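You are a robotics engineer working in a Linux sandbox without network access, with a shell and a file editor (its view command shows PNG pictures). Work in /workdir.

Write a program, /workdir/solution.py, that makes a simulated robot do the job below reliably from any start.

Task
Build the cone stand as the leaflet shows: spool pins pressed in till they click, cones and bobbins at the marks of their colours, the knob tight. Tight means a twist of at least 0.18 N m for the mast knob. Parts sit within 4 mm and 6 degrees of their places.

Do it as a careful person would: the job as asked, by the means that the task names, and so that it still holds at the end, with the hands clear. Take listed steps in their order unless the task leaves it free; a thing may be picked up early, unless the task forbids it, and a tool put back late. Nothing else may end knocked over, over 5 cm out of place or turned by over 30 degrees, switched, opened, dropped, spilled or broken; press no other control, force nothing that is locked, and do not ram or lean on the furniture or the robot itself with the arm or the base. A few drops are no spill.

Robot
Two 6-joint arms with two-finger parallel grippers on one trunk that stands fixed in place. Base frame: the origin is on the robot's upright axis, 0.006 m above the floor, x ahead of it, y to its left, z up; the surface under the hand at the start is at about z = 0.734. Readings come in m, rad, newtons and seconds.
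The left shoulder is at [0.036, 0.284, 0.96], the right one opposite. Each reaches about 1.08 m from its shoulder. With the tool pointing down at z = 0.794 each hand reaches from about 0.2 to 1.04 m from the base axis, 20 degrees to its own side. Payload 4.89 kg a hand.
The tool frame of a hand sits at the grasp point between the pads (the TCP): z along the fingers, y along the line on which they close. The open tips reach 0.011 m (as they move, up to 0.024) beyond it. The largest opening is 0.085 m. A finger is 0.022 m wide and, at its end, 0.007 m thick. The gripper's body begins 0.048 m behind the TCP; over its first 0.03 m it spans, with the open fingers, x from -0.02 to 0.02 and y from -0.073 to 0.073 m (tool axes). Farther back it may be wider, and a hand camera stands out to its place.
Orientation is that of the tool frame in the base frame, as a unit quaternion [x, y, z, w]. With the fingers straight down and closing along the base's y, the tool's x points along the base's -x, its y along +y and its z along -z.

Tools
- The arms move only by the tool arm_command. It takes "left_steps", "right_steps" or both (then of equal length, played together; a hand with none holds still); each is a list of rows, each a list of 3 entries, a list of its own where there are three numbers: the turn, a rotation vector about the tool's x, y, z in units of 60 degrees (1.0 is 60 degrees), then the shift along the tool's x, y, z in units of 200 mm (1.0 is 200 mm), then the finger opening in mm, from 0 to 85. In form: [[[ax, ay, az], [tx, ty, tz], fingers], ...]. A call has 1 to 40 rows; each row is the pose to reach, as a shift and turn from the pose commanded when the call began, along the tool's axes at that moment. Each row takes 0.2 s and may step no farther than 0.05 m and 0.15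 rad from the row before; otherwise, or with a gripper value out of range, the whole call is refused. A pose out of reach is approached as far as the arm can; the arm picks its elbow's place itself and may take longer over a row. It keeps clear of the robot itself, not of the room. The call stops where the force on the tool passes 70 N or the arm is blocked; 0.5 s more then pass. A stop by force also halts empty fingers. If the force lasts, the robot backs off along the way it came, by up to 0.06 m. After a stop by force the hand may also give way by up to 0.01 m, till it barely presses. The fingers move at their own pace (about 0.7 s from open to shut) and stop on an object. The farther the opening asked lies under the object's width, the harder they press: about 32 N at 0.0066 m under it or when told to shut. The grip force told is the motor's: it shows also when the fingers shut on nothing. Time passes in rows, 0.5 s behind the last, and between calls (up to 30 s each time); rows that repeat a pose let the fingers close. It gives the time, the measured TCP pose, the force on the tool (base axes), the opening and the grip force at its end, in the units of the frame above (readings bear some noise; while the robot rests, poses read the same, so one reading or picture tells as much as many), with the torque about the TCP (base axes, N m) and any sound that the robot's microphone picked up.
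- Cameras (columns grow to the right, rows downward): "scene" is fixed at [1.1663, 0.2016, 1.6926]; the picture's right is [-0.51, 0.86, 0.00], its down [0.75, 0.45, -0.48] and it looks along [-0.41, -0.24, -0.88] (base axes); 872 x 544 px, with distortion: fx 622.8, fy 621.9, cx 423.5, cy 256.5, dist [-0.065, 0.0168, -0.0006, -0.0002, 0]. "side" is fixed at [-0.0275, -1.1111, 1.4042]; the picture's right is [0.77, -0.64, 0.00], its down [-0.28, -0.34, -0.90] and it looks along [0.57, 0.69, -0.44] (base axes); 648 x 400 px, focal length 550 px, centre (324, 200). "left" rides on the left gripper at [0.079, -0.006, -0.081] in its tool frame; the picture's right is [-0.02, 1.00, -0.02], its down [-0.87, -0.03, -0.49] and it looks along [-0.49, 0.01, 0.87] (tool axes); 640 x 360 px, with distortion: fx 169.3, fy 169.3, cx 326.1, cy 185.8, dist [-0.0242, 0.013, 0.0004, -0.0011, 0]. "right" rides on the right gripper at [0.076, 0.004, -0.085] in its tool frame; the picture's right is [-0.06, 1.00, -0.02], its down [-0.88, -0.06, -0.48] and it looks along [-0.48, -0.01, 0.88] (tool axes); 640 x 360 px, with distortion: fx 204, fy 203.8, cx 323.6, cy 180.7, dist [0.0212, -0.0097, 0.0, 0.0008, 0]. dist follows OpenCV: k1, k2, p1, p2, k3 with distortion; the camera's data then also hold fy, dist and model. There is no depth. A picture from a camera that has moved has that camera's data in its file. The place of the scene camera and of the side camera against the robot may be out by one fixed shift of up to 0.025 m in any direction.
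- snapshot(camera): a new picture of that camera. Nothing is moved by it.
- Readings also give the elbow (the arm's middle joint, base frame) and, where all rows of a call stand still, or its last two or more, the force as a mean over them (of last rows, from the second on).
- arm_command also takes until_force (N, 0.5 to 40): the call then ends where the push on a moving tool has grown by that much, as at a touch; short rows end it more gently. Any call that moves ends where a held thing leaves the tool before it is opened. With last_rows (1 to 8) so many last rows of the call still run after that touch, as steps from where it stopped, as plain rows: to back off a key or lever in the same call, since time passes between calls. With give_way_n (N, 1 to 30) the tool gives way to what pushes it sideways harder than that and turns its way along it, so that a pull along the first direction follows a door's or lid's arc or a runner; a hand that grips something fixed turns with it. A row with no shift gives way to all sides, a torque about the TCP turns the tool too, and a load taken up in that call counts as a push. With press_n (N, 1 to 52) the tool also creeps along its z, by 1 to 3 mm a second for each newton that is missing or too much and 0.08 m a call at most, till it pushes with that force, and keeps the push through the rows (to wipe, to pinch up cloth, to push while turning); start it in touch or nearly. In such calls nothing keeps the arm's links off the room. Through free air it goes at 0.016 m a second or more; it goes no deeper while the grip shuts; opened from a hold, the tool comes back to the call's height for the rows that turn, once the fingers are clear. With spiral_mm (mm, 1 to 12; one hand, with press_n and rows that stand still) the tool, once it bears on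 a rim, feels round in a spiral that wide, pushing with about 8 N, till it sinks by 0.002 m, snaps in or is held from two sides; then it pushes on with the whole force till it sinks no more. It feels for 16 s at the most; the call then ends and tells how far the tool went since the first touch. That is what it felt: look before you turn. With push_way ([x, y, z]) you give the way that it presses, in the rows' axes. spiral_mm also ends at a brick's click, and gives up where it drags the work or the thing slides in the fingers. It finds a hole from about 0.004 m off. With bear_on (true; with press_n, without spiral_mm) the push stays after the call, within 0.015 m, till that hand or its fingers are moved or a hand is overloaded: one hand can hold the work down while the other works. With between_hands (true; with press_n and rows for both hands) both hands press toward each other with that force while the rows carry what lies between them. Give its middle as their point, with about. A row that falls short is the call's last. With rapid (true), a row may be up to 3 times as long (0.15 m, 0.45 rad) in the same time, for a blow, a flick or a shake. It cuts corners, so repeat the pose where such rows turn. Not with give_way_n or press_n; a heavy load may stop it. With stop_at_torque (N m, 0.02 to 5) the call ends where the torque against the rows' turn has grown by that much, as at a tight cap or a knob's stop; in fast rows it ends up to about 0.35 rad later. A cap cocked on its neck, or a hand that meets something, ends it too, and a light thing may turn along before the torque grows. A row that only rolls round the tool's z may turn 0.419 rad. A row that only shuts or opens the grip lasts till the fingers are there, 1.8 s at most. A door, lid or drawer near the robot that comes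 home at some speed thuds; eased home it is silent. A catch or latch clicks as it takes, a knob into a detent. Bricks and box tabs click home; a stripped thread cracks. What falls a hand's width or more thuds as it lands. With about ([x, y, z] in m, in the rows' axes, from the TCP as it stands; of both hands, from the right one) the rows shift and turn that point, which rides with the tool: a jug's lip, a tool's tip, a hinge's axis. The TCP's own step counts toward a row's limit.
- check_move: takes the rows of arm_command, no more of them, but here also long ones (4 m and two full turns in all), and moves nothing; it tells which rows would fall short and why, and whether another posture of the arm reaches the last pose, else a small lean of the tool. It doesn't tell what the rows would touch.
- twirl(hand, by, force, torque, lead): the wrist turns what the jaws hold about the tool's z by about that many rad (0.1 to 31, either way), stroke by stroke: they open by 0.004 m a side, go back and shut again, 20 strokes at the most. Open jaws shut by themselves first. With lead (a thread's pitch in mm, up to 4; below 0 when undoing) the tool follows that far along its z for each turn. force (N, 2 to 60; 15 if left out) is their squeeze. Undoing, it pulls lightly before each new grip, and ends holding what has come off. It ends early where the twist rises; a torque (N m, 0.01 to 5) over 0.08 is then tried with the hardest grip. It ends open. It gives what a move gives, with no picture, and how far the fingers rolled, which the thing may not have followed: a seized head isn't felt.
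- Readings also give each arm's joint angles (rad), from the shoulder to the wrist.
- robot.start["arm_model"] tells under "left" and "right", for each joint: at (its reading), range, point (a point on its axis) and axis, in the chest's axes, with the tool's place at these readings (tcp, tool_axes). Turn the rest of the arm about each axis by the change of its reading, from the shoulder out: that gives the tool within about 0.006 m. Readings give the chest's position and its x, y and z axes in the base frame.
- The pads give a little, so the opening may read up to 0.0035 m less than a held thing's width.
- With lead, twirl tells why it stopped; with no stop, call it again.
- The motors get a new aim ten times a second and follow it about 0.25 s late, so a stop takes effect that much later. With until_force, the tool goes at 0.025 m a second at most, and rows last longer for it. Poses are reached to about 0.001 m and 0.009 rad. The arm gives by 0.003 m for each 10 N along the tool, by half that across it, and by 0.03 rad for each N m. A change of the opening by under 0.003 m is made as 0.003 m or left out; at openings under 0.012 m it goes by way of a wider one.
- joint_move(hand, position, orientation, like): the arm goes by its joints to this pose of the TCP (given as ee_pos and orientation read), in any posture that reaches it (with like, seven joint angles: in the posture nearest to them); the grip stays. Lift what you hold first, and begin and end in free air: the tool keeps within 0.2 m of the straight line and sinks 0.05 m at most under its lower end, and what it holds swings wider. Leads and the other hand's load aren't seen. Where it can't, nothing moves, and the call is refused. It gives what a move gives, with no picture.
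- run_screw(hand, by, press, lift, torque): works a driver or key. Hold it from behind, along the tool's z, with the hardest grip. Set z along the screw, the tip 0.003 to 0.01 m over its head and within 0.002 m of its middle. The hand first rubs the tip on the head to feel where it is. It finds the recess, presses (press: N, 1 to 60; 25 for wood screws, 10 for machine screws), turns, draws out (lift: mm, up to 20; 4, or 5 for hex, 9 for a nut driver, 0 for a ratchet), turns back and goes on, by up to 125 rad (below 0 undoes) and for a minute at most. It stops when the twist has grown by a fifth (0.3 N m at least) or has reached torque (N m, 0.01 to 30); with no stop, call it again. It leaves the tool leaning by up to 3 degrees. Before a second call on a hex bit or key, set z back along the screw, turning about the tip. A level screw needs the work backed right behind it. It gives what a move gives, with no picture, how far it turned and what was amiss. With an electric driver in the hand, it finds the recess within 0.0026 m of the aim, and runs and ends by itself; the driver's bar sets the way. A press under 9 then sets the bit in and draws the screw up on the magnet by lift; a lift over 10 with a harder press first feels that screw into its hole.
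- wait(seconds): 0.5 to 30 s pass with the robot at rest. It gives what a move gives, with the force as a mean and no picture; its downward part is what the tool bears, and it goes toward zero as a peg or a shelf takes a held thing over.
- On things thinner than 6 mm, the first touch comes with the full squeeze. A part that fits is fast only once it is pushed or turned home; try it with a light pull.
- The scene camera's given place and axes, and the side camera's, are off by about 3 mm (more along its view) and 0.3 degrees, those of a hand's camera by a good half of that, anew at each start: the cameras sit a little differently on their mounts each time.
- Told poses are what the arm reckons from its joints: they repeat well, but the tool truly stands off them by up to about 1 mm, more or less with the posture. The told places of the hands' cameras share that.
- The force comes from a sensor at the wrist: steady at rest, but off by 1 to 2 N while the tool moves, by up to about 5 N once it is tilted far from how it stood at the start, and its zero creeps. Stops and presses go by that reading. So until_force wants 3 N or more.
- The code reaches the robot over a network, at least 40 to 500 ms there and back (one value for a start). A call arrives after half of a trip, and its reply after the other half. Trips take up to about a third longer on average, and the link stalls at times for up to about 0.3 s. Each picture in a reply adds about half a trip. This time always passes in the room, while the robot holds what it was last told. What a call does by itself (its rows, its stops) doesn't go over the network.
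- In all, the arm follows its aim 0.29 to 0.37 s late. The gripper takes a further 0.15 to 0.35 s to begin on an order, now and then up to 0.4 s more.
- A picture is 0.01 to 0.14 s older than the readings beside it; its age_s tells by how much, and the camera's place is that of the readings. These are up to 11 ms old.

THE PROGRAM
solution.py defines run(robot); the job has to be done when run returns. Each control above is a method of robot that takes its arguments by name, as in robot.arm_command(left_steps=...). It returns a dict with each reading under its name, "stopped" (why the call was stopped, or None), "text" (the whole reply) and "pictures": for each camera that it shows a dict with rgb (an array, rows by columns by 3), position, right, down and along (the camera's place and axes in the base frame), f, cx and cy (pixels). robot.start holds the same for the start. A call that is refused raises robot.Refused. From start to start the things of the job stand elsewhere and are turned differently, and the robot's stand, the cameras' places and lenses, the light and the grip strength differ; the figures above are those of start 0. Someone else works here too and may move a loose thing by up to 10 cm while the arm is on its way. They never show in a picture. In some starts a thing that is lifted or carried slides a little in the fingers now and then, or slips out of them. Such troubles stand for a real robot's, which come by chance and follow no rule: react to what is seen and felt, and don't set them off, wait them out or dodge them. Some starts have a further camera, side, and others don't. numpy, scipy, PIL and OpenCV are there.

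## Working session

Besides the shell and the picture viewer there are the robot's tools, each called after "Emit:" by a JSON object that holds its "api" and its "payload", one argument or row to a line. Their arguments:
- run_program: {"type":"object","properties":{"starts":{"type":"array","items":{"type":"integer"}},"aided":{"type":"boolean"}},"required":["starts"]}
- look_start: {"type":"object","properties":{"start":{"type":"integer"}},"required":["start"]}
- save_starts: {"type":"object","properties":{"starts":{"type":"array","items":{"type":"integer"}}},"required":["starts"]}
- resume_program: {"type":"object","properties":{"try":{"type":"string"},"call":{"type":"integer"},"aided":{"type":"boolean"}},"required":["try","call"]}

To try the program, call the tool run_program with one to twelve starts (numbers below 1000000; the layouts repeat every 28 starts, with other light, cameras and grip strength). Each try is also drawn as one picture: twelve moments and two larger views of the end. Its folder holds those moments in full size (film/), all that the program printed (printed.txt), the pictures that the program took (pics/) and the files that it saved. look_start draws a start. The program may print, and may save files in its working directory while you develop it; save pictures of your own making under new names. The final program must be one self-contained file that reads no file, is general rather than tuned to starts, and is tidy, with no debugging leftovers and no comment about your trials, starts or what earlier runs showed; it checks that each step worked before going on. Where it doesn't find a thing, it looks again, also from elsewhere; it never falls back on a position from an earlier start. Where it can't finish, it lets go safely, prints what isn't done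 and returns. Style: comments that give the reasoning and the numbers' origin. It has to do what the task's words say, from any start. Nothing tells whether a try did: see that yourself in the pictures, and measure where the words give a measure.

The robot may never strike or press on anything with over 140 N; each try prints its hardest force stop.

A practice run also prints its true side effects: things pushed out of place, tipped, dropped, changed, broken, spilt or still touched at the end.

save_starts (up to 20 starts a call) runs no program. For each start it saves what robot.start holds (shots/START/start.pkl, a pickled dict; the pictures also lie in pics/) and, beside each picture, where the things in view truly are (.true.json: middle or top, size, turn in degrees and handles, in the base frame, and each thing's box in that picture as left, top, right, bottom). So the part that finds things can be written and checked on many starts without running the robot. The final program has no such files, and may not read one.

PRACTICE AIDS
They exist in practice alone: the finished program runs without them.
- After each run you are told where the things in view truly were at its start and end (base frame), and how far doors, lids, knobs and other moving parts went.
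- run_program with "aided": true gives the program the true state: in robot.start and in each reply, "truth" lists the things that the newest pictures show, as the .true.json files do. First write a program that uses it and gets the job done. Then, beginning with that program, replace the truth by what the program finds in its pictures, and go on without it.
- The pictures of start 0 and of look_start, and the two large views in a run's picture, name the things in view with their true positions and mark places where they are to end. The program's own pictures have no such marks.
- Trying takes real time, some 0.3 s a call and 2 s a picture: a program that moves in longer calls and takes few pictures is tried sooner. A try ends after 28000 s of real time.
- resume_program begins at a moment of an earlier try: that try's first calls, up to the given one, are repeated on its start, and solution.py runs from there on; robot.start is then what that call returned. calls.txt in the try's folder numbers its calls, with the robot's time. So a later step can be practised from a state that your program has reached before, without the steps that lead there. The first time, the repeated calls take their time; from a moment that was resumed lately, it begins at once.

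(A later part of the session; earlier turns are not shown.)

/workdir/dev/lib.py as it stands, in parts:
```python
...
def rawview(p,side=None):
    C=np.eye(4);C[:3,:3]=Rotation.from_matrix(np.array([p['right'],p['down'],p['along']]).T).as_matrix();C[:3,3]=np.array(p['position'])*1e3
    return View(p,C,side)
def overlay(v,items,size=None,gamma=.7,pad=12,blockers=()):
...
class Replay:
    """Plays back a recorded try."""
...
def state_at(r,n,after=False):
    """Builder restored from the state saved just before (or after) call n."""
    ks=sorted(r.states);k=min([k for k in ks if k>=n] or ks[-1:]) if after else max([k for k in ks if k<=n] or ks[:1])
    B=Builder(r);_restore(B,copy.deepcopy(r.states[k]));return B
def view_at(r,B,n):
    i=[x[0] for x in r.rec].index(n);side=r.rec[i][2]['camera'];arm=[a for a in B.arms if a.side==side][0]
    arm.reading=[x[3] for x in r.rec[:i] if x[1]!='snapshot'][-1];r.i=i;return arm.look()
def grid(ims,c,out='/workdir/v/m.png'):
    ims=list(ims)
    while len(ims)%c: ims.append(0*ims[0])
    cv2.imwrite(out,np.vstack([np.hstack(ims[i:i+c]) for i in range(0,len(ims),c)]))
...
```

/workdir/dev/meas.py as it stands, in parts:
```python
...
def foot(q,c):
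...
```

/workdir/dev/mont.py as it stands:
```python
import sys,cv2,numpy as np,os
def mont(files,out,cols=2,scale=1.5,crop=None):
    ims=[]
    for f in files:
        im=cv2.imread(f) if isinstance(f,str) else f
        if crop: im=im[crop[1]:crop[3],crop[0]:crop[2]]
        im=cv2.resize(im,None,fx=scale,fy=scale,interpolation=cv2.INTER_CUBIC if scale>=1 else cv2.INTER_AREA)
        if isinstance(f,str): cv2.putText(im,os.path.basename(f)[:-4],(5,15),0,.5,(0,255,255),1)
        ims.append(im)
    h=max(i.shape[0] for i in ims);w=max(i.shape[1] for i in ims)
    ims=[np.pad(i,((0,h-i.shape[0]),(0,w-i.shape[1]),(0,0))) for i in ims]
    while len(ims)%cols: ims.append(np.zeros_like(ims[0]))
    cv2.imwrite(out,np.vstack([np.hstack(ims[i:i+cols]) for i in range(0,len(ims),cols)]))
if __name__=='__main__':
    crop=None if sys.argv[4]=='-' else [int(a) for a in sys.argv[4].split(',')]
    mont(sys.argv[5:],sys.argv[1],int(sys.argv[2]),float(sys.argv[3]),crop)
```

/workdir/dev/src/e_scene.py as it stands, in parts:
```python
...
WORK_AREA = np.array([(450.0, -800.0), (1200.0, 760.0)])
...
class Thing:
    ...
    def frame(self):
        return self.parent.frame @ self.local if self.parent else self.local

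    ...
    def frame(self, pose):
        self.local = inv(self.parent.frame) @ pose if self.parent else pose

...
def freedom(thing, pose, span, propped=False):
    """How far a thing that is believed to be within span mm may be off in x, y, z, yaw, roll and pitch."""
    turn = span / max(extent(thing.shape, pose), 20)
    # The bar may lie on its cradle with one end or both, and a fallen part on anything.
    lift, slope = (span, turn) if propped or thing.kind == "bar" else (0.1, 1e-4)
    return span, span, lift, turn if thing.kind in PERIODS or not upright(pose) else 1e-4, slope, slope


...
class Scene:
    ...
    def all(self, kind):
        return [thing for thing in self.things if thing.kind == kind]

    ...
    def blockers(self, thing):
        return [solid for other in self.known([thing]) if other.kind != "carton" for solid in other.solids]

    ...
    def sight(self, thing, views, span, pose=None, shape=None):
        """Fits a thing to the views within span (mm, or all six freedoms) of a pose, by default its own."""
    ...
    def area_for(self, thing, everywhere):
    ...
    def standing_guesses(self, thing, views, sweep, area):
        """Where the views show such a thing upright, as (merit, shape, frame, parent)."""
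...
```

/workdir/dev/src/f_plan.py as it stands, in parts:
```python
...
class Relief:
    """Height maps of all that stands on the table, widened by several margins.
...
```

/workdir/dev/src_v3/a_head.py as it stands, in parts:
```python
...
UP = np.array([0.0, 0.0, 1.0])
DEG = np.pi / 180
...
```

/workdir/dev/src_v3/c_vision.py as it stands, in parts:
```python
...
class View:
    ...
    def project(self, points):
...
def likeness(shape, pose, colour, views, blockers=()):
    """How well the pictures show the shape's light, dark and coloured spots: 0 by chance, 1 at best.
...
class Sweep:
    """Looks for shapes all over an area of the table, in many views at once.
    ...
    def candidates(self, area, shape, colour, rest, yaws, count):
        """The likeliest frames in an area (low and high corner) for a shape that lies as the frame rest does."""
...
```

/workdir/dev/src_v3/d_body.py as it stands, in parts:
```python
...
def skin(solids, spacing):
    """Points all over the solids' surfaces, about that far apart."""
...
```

```bash
cd /workdir; for s in 81 82; do ls runs/014_start$s; cat runs/014_start$s/printed.txt | tail -5; dev/lg 014_start$s | cut -c1-250 | tail -4; tail -2 runs/014_start$s/calls.txt; done; grep -h END runs/014_*/log.txt; dmesg 2>/dev/null | tail -5; free -m; cat /sys/fs/cgroup/memory.events /sys/fs/cgroup/memory.max 2>/dev/null
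```

```text
calls.txt
film
film.png
log.txt
pics
printed.txt
solution.py
[0 0s] /workdir/runs/014_start81 2 True
[26 32s] things leaflet [1054.    8.  748.]; rack [ 816. -415.  748.]; mast [0.6 3.9 2. ] tilt 0; pin [0.2 3.  2.1] tilt 0; pin [0.6 3.  2.1] tilt 0; pin [0.7 3.  2.1] tilt 0; pin [  5.3 -37.    2.1] tilt 0; red cone [1.7 1.3 1.6] tilt 0; yellow cone
[51 114s] CAL table 746.2 scale 1.0100 (array([-0.1 , -1.06, -1.38]), array([ 1.96, -1.43, -1.47]), array([0.21, 0.31, 0.44])) (array([-0.57, -0.61,  2.41]), array([ 3.19, -1.76, -0.61]), array([0.28, 0.05, 0.97]))
[51 114s] things foot [ 0.1  0.5 -0.6] tilt 0; leaflet [1053.    7.  746.]; rack [ 816. -417.  746.]; mast [0.1 1.6 0.3] tilt 0; pin [-0.4  1.   0.2] tilt 0; pin [0.1 1.2 0.2] tilt 0; pin [0.2 0.9 0.2] tilt 0; pin [  4.8 -39.2   0.2] tilt 0; red cone
50 113.5 s arm_command
51 113.5 s snapshot
calls.txt
film
film.png
log.txt
pics
printed.txt
solution.py
[0 0s] /workdir/runs/014_start82 2 True
[26 36s] things leaflet [1068.  -39.  736.]; rack [ 939. -302.  736.]; mast [ 0.5  2.5 -0.2] tilt 0; pin [-0.   2.3  0.3] tilt 0; pin [0.5 2.5 0.3] tilt 0; pin [0.1 2.8 0.3] tilt 0; pin [ -2.3 -37.9   0.3] tilt 0; red cone [0.9 2.7 0.9] tilt 0; yello
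[50 121s] CAL table 734.6 scale 1.0213 (array([-0.78, -1.33, -1.46]), array([-1.06, -1.39,  0.81]), array([0.94, 0.46, 0.5 ])) (array([-1.2 , -0.78,  1.82]), array([ 0.57, -1.54, -1.32]), array([0.68, 0.59, 0.91]))
[50 121s] things foot [-0.8  0.2 -1. ] tilt 0; leaflet [1069.  -39.  735.]; rack [ 938. -305.  735.]; mast [-0.4  1.1 -1.4] tilt 0; pin [-0.8  0.  -1. ] tilt 0; pin [-0.2  0.2 -1. ] tilt 0; pin [-0.6  0.4 -1. ] tilt 0; pin [ -3.  -40.3  -1. ] tilt 0;
49 121.2 s arm_command
50 121.4 s snapshot
[502 1329s] END cpu 226 real 2907 rss 494
[256 692s] END cpu 254 real 1386 rss 437
[435 1179s] END cpu 168 real 3209 rss 432
[444 1177s] END cpu 211 real 2697 rss 463
[391 1048s] END cpu 170 real 2643 rss 427
[411 1023s] END cpu 170 real 2784 rss 433
[356 916s] END cpu 167 real 2396 rss 444
[385 980s] END cpu 158 real 2702 rss 430
[405 1127s] END cpu 160 real 2852 rss 441
[296 751s] END cpu 181 real 1565 rss 425
               total        used        free      shared  buff/cache   available
Mem:            3983         284        3789          13          66        3699
Swap:              0           0           0
```

```bash
cd /workdir; dev/lg 014_start76 | grep -v cmd | cut -c1-220 | sed -n '4,32p'; echo; dev/lg 014_start94 | cut -c1-220 | grep -A14 'MOVE.*mast' | head -30
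```

```text
[51 118s] things foot [-0.6 -0.3 -0.7] tilt 0; leaflet [980. -61. 745.]; rack [ 823. -415.  745.]; mast [-0.  -0.3 -0.6] tilt 0; pin [-0.3  0.1 -0.6] tilt 0; pin [-0.3  0.4 -0.6] tilt 0; pin [-0.4 -0.1 -0.6] tilt 0; pin 
[51 118s] things bar [-0.4 -0.  -0.8] tilt 0; cradle [808. 337. 745.]; holder [-0.6  0.5 -1.3] tilt 0; holder [-0.4  0.1 -1.4] tilt 0; holder [-0.  -0.3 -1.4] tilt 0; holder [-0.3 -0.  -1.4] tilt 0; knob [745. 108. 745.]
[51 118s] MOVE left pink bobbin cost 0.0 yaw -30 lean 0 grip [ 0.  0. 26.] -> foot [777.   6. 759.] cpu 129
[56 161s]   refresh con 97/42/0.4 hol 94/81/0.6 kno 83/100/0.6 bob 66/30/0.2 bob 92/100/0.4 foot ERR [-0.6 -0.3 -0.7] tilt 0
[59 167s]   picked w 21.6 of 21.1 merit 0.92 ERR [ -1.   -0.  -35.1] tilt 1
[61 171s]   refresh foo 70/62/0.3 con 80/100/0.4 con 100/22/0.2 con 46/29/0.3 kno 94/100/0.3 bob 91/100/0.0 foot ERR [-0.6 -0.3 -0.7] tilt 0
[61 171s]   grip [-0.    0.03 -0.  ] s0.58 sh0.61 [-0.02  0.03 -0.  ] s0.58 sh0.61 ERR [-1.   0.5 -0.6] tilt 0
[62 178s]   THREAD bobbin calls 1 gap -0.0
[65 181s]   refresh foo 71/55/0.2 con 82/97/0.5 con 46/25/0.4 kno 93/100/0.2 bob 92/100/0.1 foot ERR [-0.6 -0.3 -0.7] tilt 0
[65 181s]   confirm pink bobbin m0.93 sh0.62 [-0.07  0.25 -0.15] t0.0 ERR [-0.5  0.1 -0.8] tilt 0
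[65 181s] MOVE left purple bobbin cost 0.0 yaw -30 lean -0 grip [ 0.  0. 26.] -> foot [ 728. -146.  759.] cpu 131
[67 186s]   refresh foo 57/33/0.5 con 46/25/0.7 con 84/39/0.3 hol 86/70/0.5 kno 84/100/0.4 bob 94/100/0.3 foot ERR [-0.6 -0.3 -0.7] tilt 0
[70 192s]   picked w 21.2 of 21.1 merit 0.95 ERR [ -0.4   0.4 -35.1] tilt 0
[71 194s] SETBACK the purple bobbin slipped out of the fingers
[78 207s] things purple bobbin LOST; cpu 133
[104 251s] things purple bobbin LOST; cpu 148
[104 251s] SETBACK the purple bobbin is not to be seen
[110 276s] things purple bobbin [ -49.4 -152.4   -0.8] tilt 0; cpu 150
[110 276s] MOVE right pin cost 0.1 yaw 83 lean -6 grip [ 1.  0. 72.] -> foot [ 766. -201.  759.] cpu 152
[112 286s]   refresh foo 43/21/1.1 rac 96/77/0.3 hol 102/100/0.5 hol 101/100/0.6 hol 87/100/0.4 foot ERR [-0.6 -0.3 -0.7] tilt 0
[115 293s]   picked w 7.9 of 8.0 merit 0.97 ERR [-1.1 -4.4 -5.8] tilt 0
[117 298s]   refresh foo 81/69/0.5 rac 93/91/0.6 con 106/34/0.3 hol 83/100/0.3 kno 89/100/0.5 foot ERR [-0.6 -0.3 -0.7] tilt 0
[117 298s]   grip [-0.1 -0.   0. ] s0.28 sh0.39 [-8.96  0.01  0.  ] s0.35 sh0.28 ERR [ 0.1  0.2 -0.5] tilt 0
[119 304s]   SOUND [-0.   -0.    0.05]
[120 309s]   THREAD pin calls 1 gap 4.6
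[124 316s]   refresh foo 82/68/0.4 rac 95/92/0.5 con 107/40/0.2 hol 81/100/0.2 kno 92/100/0.5 foot ERR [-0.6 -0.3 -0.7] tilt 0
[124 316s]   confirm pin m0.41 sh0.86 [ 0.19 -0.1   3.72] t0.2 ERR [-0.7  0.1 -1.4] tilt 1
[124 316s] MOVE right pin cost 0.1 yaw -97 lean 0 grip [ 0.  0. 70.] -> foot [815. -48. 759.] cpu 156
[126 324s]   refresh rac 94/68/0.2 hol 98/100/1.1 hol 98/100/0.6 hol 91/100/0.2 foot ERR [-0.6 -0.3 -0.7] tilt 0

[269 702s] MOVE right mast cost 0.2 yaw -32 lean 6 grip [ -0.  -1. 150.] -> foot [869. -83. 754.] cpu 179
[271 707s]   refresh rac 93/94/0.8 foot ERR [-0.   0.6 -0.8] tilt 0
[272 712s]   cmd {'uf': 7} -  z 0.8954 F [0.1, 0.0, 0.6] Tz 0.0 w 0.032
[274 716s]   cmd {} stopped in row 5 (right hand): the held thing  z 0.9847 F [0.2, -0.3, 0.0] Tz -0.01 w 0.0
[274 716s] SETBACK the mast slipped out of the fingers
[276 719s]   cmd {} ol passed its limit at 91 N (the readings are  z 0.9599 F [-1.4, -0.2, 8.8] Tz -0.02 w 0.0
[276 719s] SETBACK the right arm was stopped: stopped in row 3 (right hand): the force on the tool passed its limit at 91 N (the readings are from after the stop); the commanded pose is now the measured one
[278 722s]   cmd {} ol passed its limit at 89 N (the readings are  z 0.9601 F [-1.0, -0.1, 8.2] Tz -0.02 w 0.0
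[278 722s] SETBACK the right arm was stopped: stopped in row 3 (right hand): the force on the tool passed its limit at 89 N (the readings are from after the stop); the commanded pose is now the measured one
[280 725s]   cmd {} ol passed its limit at 87 N (the readings are  z 0.9601 F [-0.8, 0.1, 7.4] Tz -0.01 w 0.0
[280 725s] SETBACK the right arm was stopped: stopped in row 2 (right hand): the force on the tool passed its limit at 87 N (the readings are from after the stop); the commanded pose is now the measured one
[282 728s]   cmd {} ol passed its limit at 91 N (the readings are  z 0.9602 F [-1.5, -0.2, 7.7] Tz -0.03 w 0.0
[282 728s] SETBACK the right arm was stopped: stopped in row 3 (right hand): the force on the tool passed its limit at 91 N (the readings are from after the stop); the commanded pose is now the measured one
[284 730s]   cmd {} ol passed its limit at 84 N (the readings are  z 0.9601 F [-1.2, -0.2, 6.4] Tz -0.03 w 0.0
[284 730s] SETBACK the right arm was stopped: stopped in row 2 (right hand): the force on the tool passed its limit at 84 N (the readings are from after the stop); the commanded pose is now the measured one
```

```bash
cd /workdir; dev/lg 014_start74 | cut -c1-200 | grep -B22 -A22 -m1 SETBACK | grep -v -e grip; echo; dev/lg 014_start73 | cut -c1-200 | grep -v cmd | grep -e 'things bar' -e 'things cradle' -e 'MOVE.* bar' -e SETBACK -e 'confirm bar' -e 'THREAD bar'
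```

```text
[98 257s]   cmd {'uf': 5} TOUCH  z 0.7817 F [-0.4, 0.1, 1.8] Tz 0.03 w 0.0216
[98 257s]   THREAD bobbin calls 1 gap -0.1
[101 260s]   refresh foo 80/44/0.8 con 98/39/0.6 con 110/39/0.2 hol 86/76/0.1 foot ERR [-0.7 -0.2 -0.4] tilt 0
[101 260s]   confirm pink bobbin m0.77 sh0.86 [-0.06  0.02  0.72] t0.0 ERR [-0.2  0.5 -0.5] tilt 0
[106 276s]   refresh lea 101/23/0.7 rac 84/74/0.4 hol 87/100/0.5 hol 101/47/0.1 hol 86/100/0.2 foot ERR [-0.7 -0.2 -0.4] tilt 0
[107 280s]   cmd {'uf': 7} -  z 0.8169 F [0.6, 0.0, -0.5] Tz 0.01 w 0.0216
[109 283s]   picked w 8.4 of 8.1 merit 0.84 ERR [ 6.1 40.9 -6.3] tilt 0
[111 288s]   refresh foo 89/73/0.1 rac 67/95/0.4 con 110/40/0.4 hol 46/32/0.1 hol 80/100/0.1 hol 88/74/0.1 kno 82/47/1.4 foot ERR [-0.7 -0.2 -0.4] tilt 0
[112 293s]   cmd {'uf': 5} TOUCH  z 0.843 F [0.9, 0.5, 0.0] Tz 0.0 w 0.0084
[113 294s]   SOUND [-0.    0.    0.15]
[114 297s]   cmd {'uf': 5} TOUCH  z 0.843 F [0.7, -0.1, -0.2] Tz 0.01 w 0.0084
[115 301s]   cmd {'uf': 5} TOUCH  z 0.8329 F [0.8, -0.2, 0.4] Tz 0.0 w 0.0084
[115 301s]   THREAD pin calls 2 gap 6.5
[116 305s]   cmd {'uf': 24} - snap z 0.8198 F [-3.7, 1.2, 17.7] Tz 0.02 w 0.0084
[120 310s]   refresh foo 86/77/0.2 rac 65/95/0.3 mas 34/36/0.8 con 46/26/0.2 con 96/55/0.3 hol 46/50/0.2 hol 86/100/0.0 hol 46/26/0.1 hol 86/78/0.1 kno 89/93/0.7 foot ERR [-0.7 -0.2 -0.4] tilt 0
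[120 310s]   confirm pin m0.37 sh0.82 [ 0.08 -0.08  1.88] t0.0 ERR [-0.9 -0.7 -0.8] tilt 1
[122 318s]   refresh rac 96/69/0.2 hol 93/100/0.2 hol 92/100/0.5 hol 95/100/0.2 foot ERR [-0.7 -0.2 -0.4] tilt 0
[123 320s]   cmd {'uf': 7} TOUCH  z 0.859 F [0.7, 0.1, 1.1] Tz -0.01 w 0.022
[124 321s] SETBACK the fingers met something 42 mm short of the pin
[131 338s] things pin [-39.2  72.8  -6.4] tilt 0; cpu 163
[133 344s]   refresh rac 72/97/0.5 mas 54/85/2.1 mas 56/86/5.6 pin 50/88/0.3 pin 50/88/0.8 hol 94/100/0.3 hol 46/40/0.3 hol 46/27/0.2 foot ERR [-0.7 -0.2 -0.4] tilt 0
[134 348s]   cmd {'uf': 7} -  z 0.8171 F [0.4, 0.6, -0.2] Tz 0.01 w 0.0216
[136 351s]   picked w 8.4 of 8.1 merit 0.73 ERR [ -5.6 -35.3  -6.3] tilt 2
[138 356s]   refresh foo 84/86/0.1 mas 31/81/0.5 mas 34/90/7.0 pin 0/79/0.6 con 99/100/0.2 con 102/46/0.5 con 95/85/0.3 cra 100/34/0.5 hol 46/60/0.3 hol 46/60/0.4 foot ERR [-0.7 -0.2 -0.4] tilt 0 MISS
[138 356s] SETBACK the pin is not where it was
[144 370s] things pin [200.3  47.5 -35.7] tilt 1; cpu 169
[146 376s]   refresh foo 83/86/0.3 mas 32/84/0.1 mas 35/91/7.4 con 99/100/0.4 con 101/47/0.2 con 94/86/0.3 cra 100/34/0.8 hol 46/60/0.1 hol 46/60/0.1 foot ERR [-0.7 -0.2 -0.4] tilt 0
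[147 382s]   cmd {'uf': 5} TOUCH  z 0.8432 F [0.2, -0.1, 1.2] Tz 0.0 w 0.0084
[148 383s]   SOUND [ 0.   -0.    0.12]
[149 388s]   cmd {'uf': 5} TOUCH  z 0.8321 F [0.7, 0.7, 0.0] Tz 0.0 w 0.0084
[149 388s]   THREAD pin calls 1 gap 5.5
[150 391s]   cmd {'uf': 24} - snap z 0.8192 F [0.6, 0.6, 16.3] Tz 0.01 w 0.0084
[154 396s]   refresh foo 82/85/0.2 lea 88/26/0.9 mas 36/72/0.7 mas 45/63/8.3 con 100/100/0.4 con 107/44/0.5 con 95/100/0.5 cra 101/40/0.9 hol 90/86/0.5 foot ERR [-0.7 -0.2 -0.4] tilt 0
[154 396s]   confirm pin m0.45 sh0.82 [-0.02  0.11  1.25] t0.1 ERR [-0.7 -0.8 -0.8] tilt 0
[156 409s]   refresh foo 72/26/0.2 rac 65/98/0.8 mas 55/88/1.6 mas 56/87/5.3 pin 60/49/1.3 hol 84/100/0.4 hol 46/50/0.4 foot ERR [-0.7 -0.2 -0.4] tilt 0
[157 412s]   cmd {'uf': 7} -  z 0.8184 F [0.5, -0.1, -0.1] Tz 0.01 w 0.022
[159 415s]   picked w 8.0 of 8.1 merit 0.76 ERR [ -6.7 -35.6 -60.3] tilt 0

[51 122s] things bar [ 1.2  0.7 -0.6] tilt 0; cradle [ 933. -396.  739.]; holder [ 0.2 -0.6 -0.6] tilt 0; holder [ 0.3 -0.6 -0.6] tilt 0; holder [ 1.  -0.7 -0.6] tilt 0; holder [-0.1 -0.1 -0.6] tilt 0
[96 270s] SETBACK the cradle is not where it was
[104 287s] things cradle [ 937. -387.  739.]; cpu 126
[215 580s] SETBACK the yellow cone is not where it was
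[272 733s] MOVE left bar cost 3.1 yaw 141 lean -12 grip [ 3.  0. 30.] -> None [718. 126. 739.] cpu 167
[284 771s]   THREAD bar calls 1 gap 0.2
[286 774s] MOVE right bar cost 0.5 yaw 0 lean -6 grip [ 1.  0. 27.] -> mast [ 878. -106.  913.] cpu 169
[295 796s] SETBACK the fingers shut to 19 mm on the bar, not to 14
[302 811s] things bar [ 0.3 -0.2 -1.1] tilt 0; cpu 175
[302 811s] MOVE right bar cost 2.0 yaw -0 lean -6 grip [ 1.  0. 27.] -> mast [ 878. -106.  913.] cpu 177
[308 829s] SETBACK the fingers shut to 19 mm on the bar, not to 14
[315 844s] things bar [ 0.5 -0.6 -0.7] tilt 0; cpu 181
[315 844s] MOVE right bar cost 3.5 yaw -0 lean -6 grip [ 1.  0. 27.] -> mast [ 878. -106.  913.] cpu 182
[321 860s] SETBACK the fingers shut to 19 mm on the bar, not to 14
[328 875s] things bar [ 0.5  0.  -0.8] tilt 0; cpu 187
[328 875s] MOVE right bar cost 5.0 yaw -0 lean -6 grip [ 1.  0. 27.] -> mast [ 878. -106.  913.] cpu 191
[334 895s] SETBACK the fingers shut to 19 mm on the bar, not to 14
[341 910s] things bar LOST; cpu 196
[369 963s] things bar LOST; cpu 212
[369 963s] SETBACK the bar is not to be seen
[376 995s] things bar [ 1.   0.  -0.6] tilt 0; cpu 217
[376 995s] MOVE right bar cost 6.2 yaw 0 lean 6 grip [-60.   0.  27.] -> mast [ 878. -106.  913.] cpu 222
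[386 1034s]   THREAD bar calls 1 gap 1.1
[389 1037s]   confirm bar m0.86 sh0.97 [0.07 0.02 0.41] t0.0 ERR [ 0.  -0.4 -1.7] tilt 0
```

View /workdir/runs/014_start74/film.png

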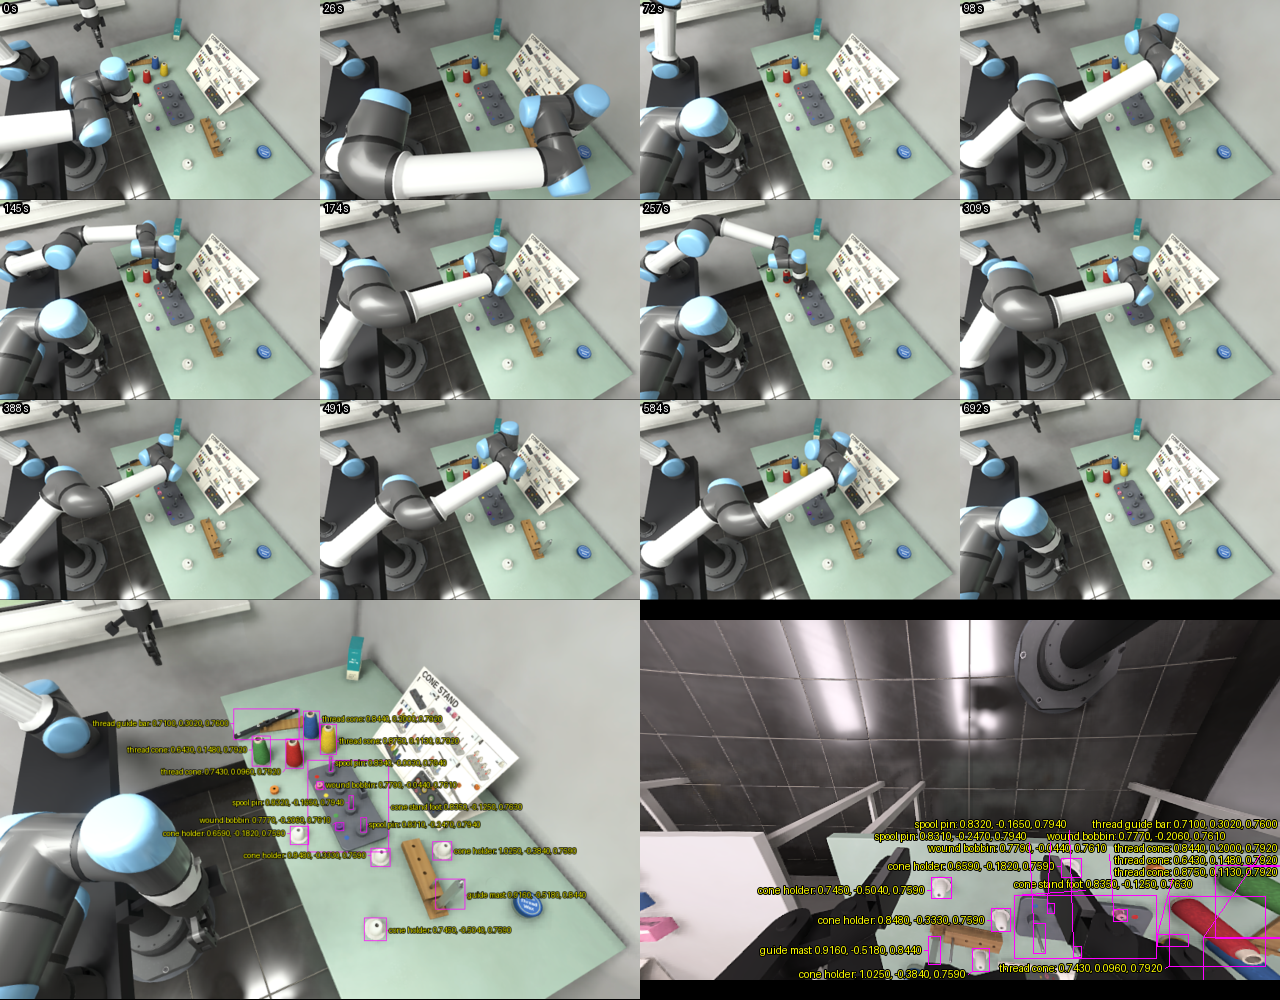

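```bash
cd /workdir; export OMP_NUM_THREADS=1; cat > /tmp/sl.py <<'EOF'
exec(open('/workdir/dev/lib.py').read())
for d in sorted(glob.glob('/workdir/runs/%s/rec.pkl'%sys.argv[1])):
    d=d.split('/')[-2];L=open(f'/workdir/runs/{d}/log.txt').read();r=Replay(d)
    for m in re.finditer(r'\[(\d+) \d+s\] SETBACK the (.*) slipped',L):
        n=int(m[1]);kind=m[2].split()[-1];_,_,kw,o=r.rec[n-1];p=r.rec[n-2][3];sd='left' if 'left_steps' in kw else 'right'
        k=L[:m.start()].count('MOVE')
        print(d,n,'pick#',k,m[2],'rows',len(kw[sd+'_steps']),o['stopped'][:17],'from',p[sd+'_ee_pos'],'d',(1e3*(np.array(o[sd+'_ee_pos'])-p[sd+'_ee_pos'])).round(),'w',p[sd+'_gripper_width'],o[sd+'_gripper_width'],'gf',p[sd+'_grasp_force'],o.get('heard'),'dt %.1f'%(o['time_s']-p['time_s']))
        if kind=='bobbin':
            for x in r.rec[n-1:n+12]:
                t=[(u['centre'],u['tilt']) for u in x[3].get('truth') or [] if 'bobbin' in u['name']]
                print('   ',x[0],x[1],x[3].get('time_s'),x[3].get('heard'),t)
            print(o['text'][:900])
EOF
python /tmp/sl.py '01*'
```

```text
013_start65 236 pick# 13 green cone rows 18 stopped in row 8  from [0.9155, 0.1774, 0.8911] d [-26. -83. 113.] w 0.0456 0.0016 gf 38.5 thud dt 2.6
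013_start67 248 pick# 15 blue cone rows 4 stopped in row 4  from [0.7785, 0.142, 0.8235] d [ 0.  0. 63.] w 0.046 0.0352 gf 24.8 None dt 1.3
013_start67 260 pick# 16 blue cone rows 4 stopped in row 4  from [0.7789, 0.1412, 0.8244] d [-0.  0. 62.] w 0.0456 0.0348 gf 24.8 None dt 1.5
013_start70 202 pick# 11 red cone rows 4 stopped in row 4  from [0.7581, -0.077, 0.8228] d [-0.  0. 64.] w 0.0489 0.0381 gf 32.0 None dt 1.5
013_start70 311 pick# 19 knob rows 22 stopped in row 11 from [0.6539, 0.0375, 0.7994] d [ 42. -38. 203.] w 0.0291 0.0 gf 31.9 thud dt 3.0
014_start76 71 pick# 2 purple bobbin rows 13 stopped in row 7  from [0.6569, -0.0759, 0.8048] d [ 31. -30. 116.] w 0.0212 0.0 gf 32.0 thud, thud dt 2.3
    71 arm_command 193.8 thud, thud [([0.777, 0.006, 0.766], 0), ([0.196, 0.236, 0.035], 111)]
    72 arm_command 196.0 thud [([0.777, 0.006, 0.766], 0), ([-0.364, 0.6, 0.016], 90)]
    73 arm_command 198.2 None [([0.777, 0.006, 0.766], 0), ([-0.364, 0.6, 0.016], 90)]
    74 snapshot None None [([0.777, 0.006, 0.766], 0), ([-0.364, 0.6, 0.016], 90)]
    75 arm_command 201.8 None [([0.777, 0.006, 0.766], 0), ([-0.364, 0.6, 0.016], 90)]
    76 snapshot None None [([0.777, 0.006, 0.766], 0), ([-0.364, 0.6, 0.016], 90)]
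    77 arm_command 207.3 None [([0.777, 0.006, 0.766], 0), ([-0.364, 0.6, 0.016], 90)]
    78 snapshot None None [([0.777, 0.006, 0.766], 0), ([-0.364, 0.6, 0.016], 90)]
    79 arm_command 214.3 None [([0.777, 0.006, 0.766], 0), ([-0.364, 0.6, 0.016], 90)]
    80 arm_command 216.3 None [([0.777, 0.006, 0.766], 0), ([-0.364, 0.6, 0.016], 90)]
    81 snapshot None None [([0.777, 0.006, 0.766], 0), ([-0.364, 0.6, 0.016], 90)]
    82 arm_command 219.0 None [([0.777, 0.006, 0.766], 0), ([-0.364, 0.6, 0.016], 90)]
    83 snapshot None None [([0.777, 0.006, 0.766], 0), ([-0.364, 0.6, 0.016], 90)]
time_s: 193.8
left_ee_pos: [0.6879, -0.106, 0.9209]
left_orientation: [0.271, 0.963, 0.0, -0.003]
left_force: [-0.3, -0.1, -0.1]
left_torque: [-0.01, -0.04, -0.02]
left_gripper_width: 0.0
left_grasp_force: 25.5
left_joint angles: [0.532, 0.866, 0.0, 0.888, 1.749, 1.569, -0.016]
left_elbow: [0.3361, 0.25, 1.2347]
right_ee_pos: [0.4196, -0.4198, 1.0409]
right_orientation: [0.0, 1.0, -0.001, 0.0]
right_force: [-0.9, -0.5, -0.2]
right_torque: [0.05, -0.13, 0.01]
right_gripper_width: 0.0851
right_grasp_force: 0.0
right_joint angles: [-0.379, -0.363, 0.0, 2.126, 1.763, 1.573, -0.38]
right_elbow: [-0.078, -0.3572, 1.3572]
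left joints allow a turn about the tool's z of: [2.967, -2.967]
chest position: [-0.0001, -0.0, 0.96]
chest axes: [[1.0, 0.0, 0.0], [0.0, 1.0, 0.0001], [0.0, -0.0001, 1.0]]
heard: thud, thud
stopped in row 7 (left hand): the held thing left the tool; the commanded pose is now 
014_start76 190 pick# 8 holder rows 22 stopped in row 6  from [0.875, -0.598, 0.8291] d [  1.   1. 161.] w 0.0347 0.0 gf 31.6 thud dt 2.3
014_start76 292 pick# 16 mast rows 5 stopped in row 5  from [0.8116, -0.4975, 0.9047] d [ 0.  0. 90.] w 0.0184 0.0 gf 31.8 None dt 1.5
014_start77 199 pick# 12 yellow cone rows 4 stopped in row 4  from [0.81, 0.0653, 0.8158] d [ 0.  0. 61.] w 0.0441 0.0331 gf 26.7 None dt 1.8
014_start94 245 pick# 15 blue cone rows 22 stopped in row 6  from [0.7354, 0.2406, 0.8884] d [ -1.  -4. 112.] w 0.0447 0.0152 gf 24.1 thud dt 1.9
014_start94 274 pick# 17 mast rows 5 stopped in row 5  from [0.8654, -0.4647, 0.8954] d [ 0.  0. 89.] w 0.018 0.0 gf 24.2 None dt 1.9
```

```bash
cd /workdir; export OMP_NUM_THREADS=1; python - <<'EOF'
exec(open('/workdir/dev/lib.py').read())
im=cv2.imread('/workdir/runs/014_start73/pics/000_scene.png')
r=Replay('014_start73');v=rawview(r.start['pictures']['scene']);u=v.project(np.array([935,332,740.])).astype(int)
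a=cv2.resize(cv2.getRectSubPix(im,(200,150),tuple(map(float,u))),(480,360),interpolation=cv2.INTER_CUBIC)
r=Replay('014_start76');B=state_at(r,110);S=B.scene;V=[view_at(r,B,n) for n in r.files if 104<n<=110]
for s in S.seats[:2]:
    t=s.part;x=S.sight(t,V,freedom(t,t.frame,2,True));print(t,x.merit,x.share,(x.frame-s.frame())[:3,3],likeness(t.shape,x.frame,t.colour,V,S.blockers(t)),[round(S.sight(t,[v],.4).merit,2) for v in V])
t=S.seats[1].part
grid([a]+[overlay(v,[(t.shape,t.frame)],(240,360)) for v in V],4)
EOF
```

```text
pink bobbin 0.7989379442836452 2.5441400304414 [-0.16  0.32  0.94] 0.4539180998010777 [np.float64(0.89), np.float64(0.84), np.float64(0.8)]
purple bobbin 0.4853718877026961 1.8227699530516432 [-0.12  0.54 -0.6 ] 0.1626733829111769 [np.float64(0.56), np.float64(0.59), np.float64(0.33)]
```

View /workdir/v/m.png

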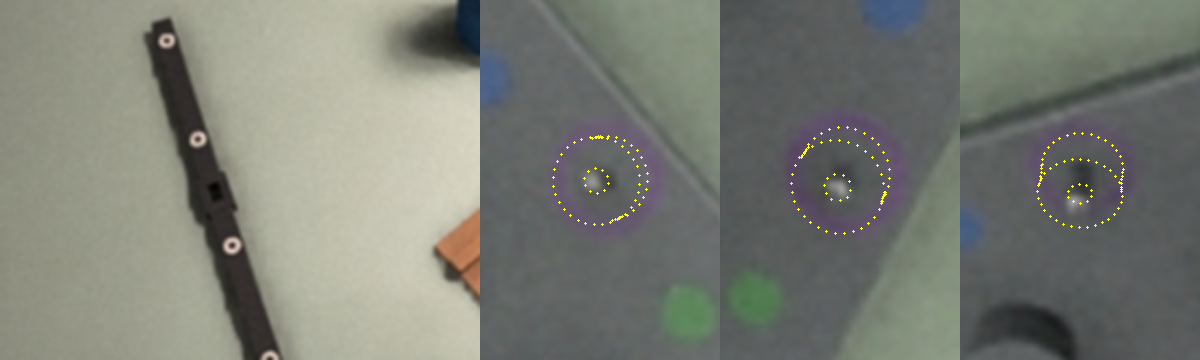

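```bash
cd /workdir; export OMP_NUM_THREADS=1; cat > /tmp/mem2.py <<'EOF'
import tracemalloc as tm
exec(open('/workdir/dev/lib.py').read())
S,V=pickle.load(open('/tmp/s73.pkl','rb'));tm.start()
def m(t,f):
    tm.reset_peak();a=tm.get_traced_memory()[0];c=time.process_time();x=f();b,p=tm.get_traced_memory();print(t,'kept %.0f peak %.0f cpu %.1f'%((b-a)/1e6,(p-a)/1e6,time.process_time()-c));return x
m('gis',V[0].grain_in_space);sw=m('sweep',lambda:Sweep(V[:12]))
m('foot',lambda:sw.candidates(WORK_AREA,S.foot.shape,None,frame(735*UP),np.arange(90)*4*DEG,3))
for k in 'bar','holder','leaflet':
    t=S.all(k)[0];m(k,lambda:list(S.standing_guesses(t,V[:12],sw,S.area_for(t,True))))
m('surf',lambda:skin(S.foot.shape.solids,4));m('surf',lambda:skin(S.all('leaflet')[0].shape.solids,4))
m('relief',lambda:Relief(S));print({k:(v.dtype,v.nbytes) for k,v in vars(V[0]).items() if hasattr(v,'nbytes') and v.nbytes>1e4})
EOF
python /tmp/mem2.py
```

```text
gis kept 6 peak 29 cpu 0.1
sweep kept 55 peak 85 cpu 1.1
foot kept 0 peak 62 cpu 1.8
bar kept 0 peak 78 cpu 19.5
holder kept 0 peak 49 cpu 1.9
leaflet kept 0 peak 60 cpu 9.3
surf kept 0 peak 35 cpu 0.4
surf kept 1 peak 30 cpu 0.2
relief kept 9 peak 16 cpu 0.1
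{'rgb': (dtype('uint8'), 691200), 'smooth': (dtype('int16'), 1382400), 'grain': (dtype('int16'), 921600), 'clear_of_hand': (dtype('uint8'), 230400), 'tint': (dtype('int16'), 1382400)}
```

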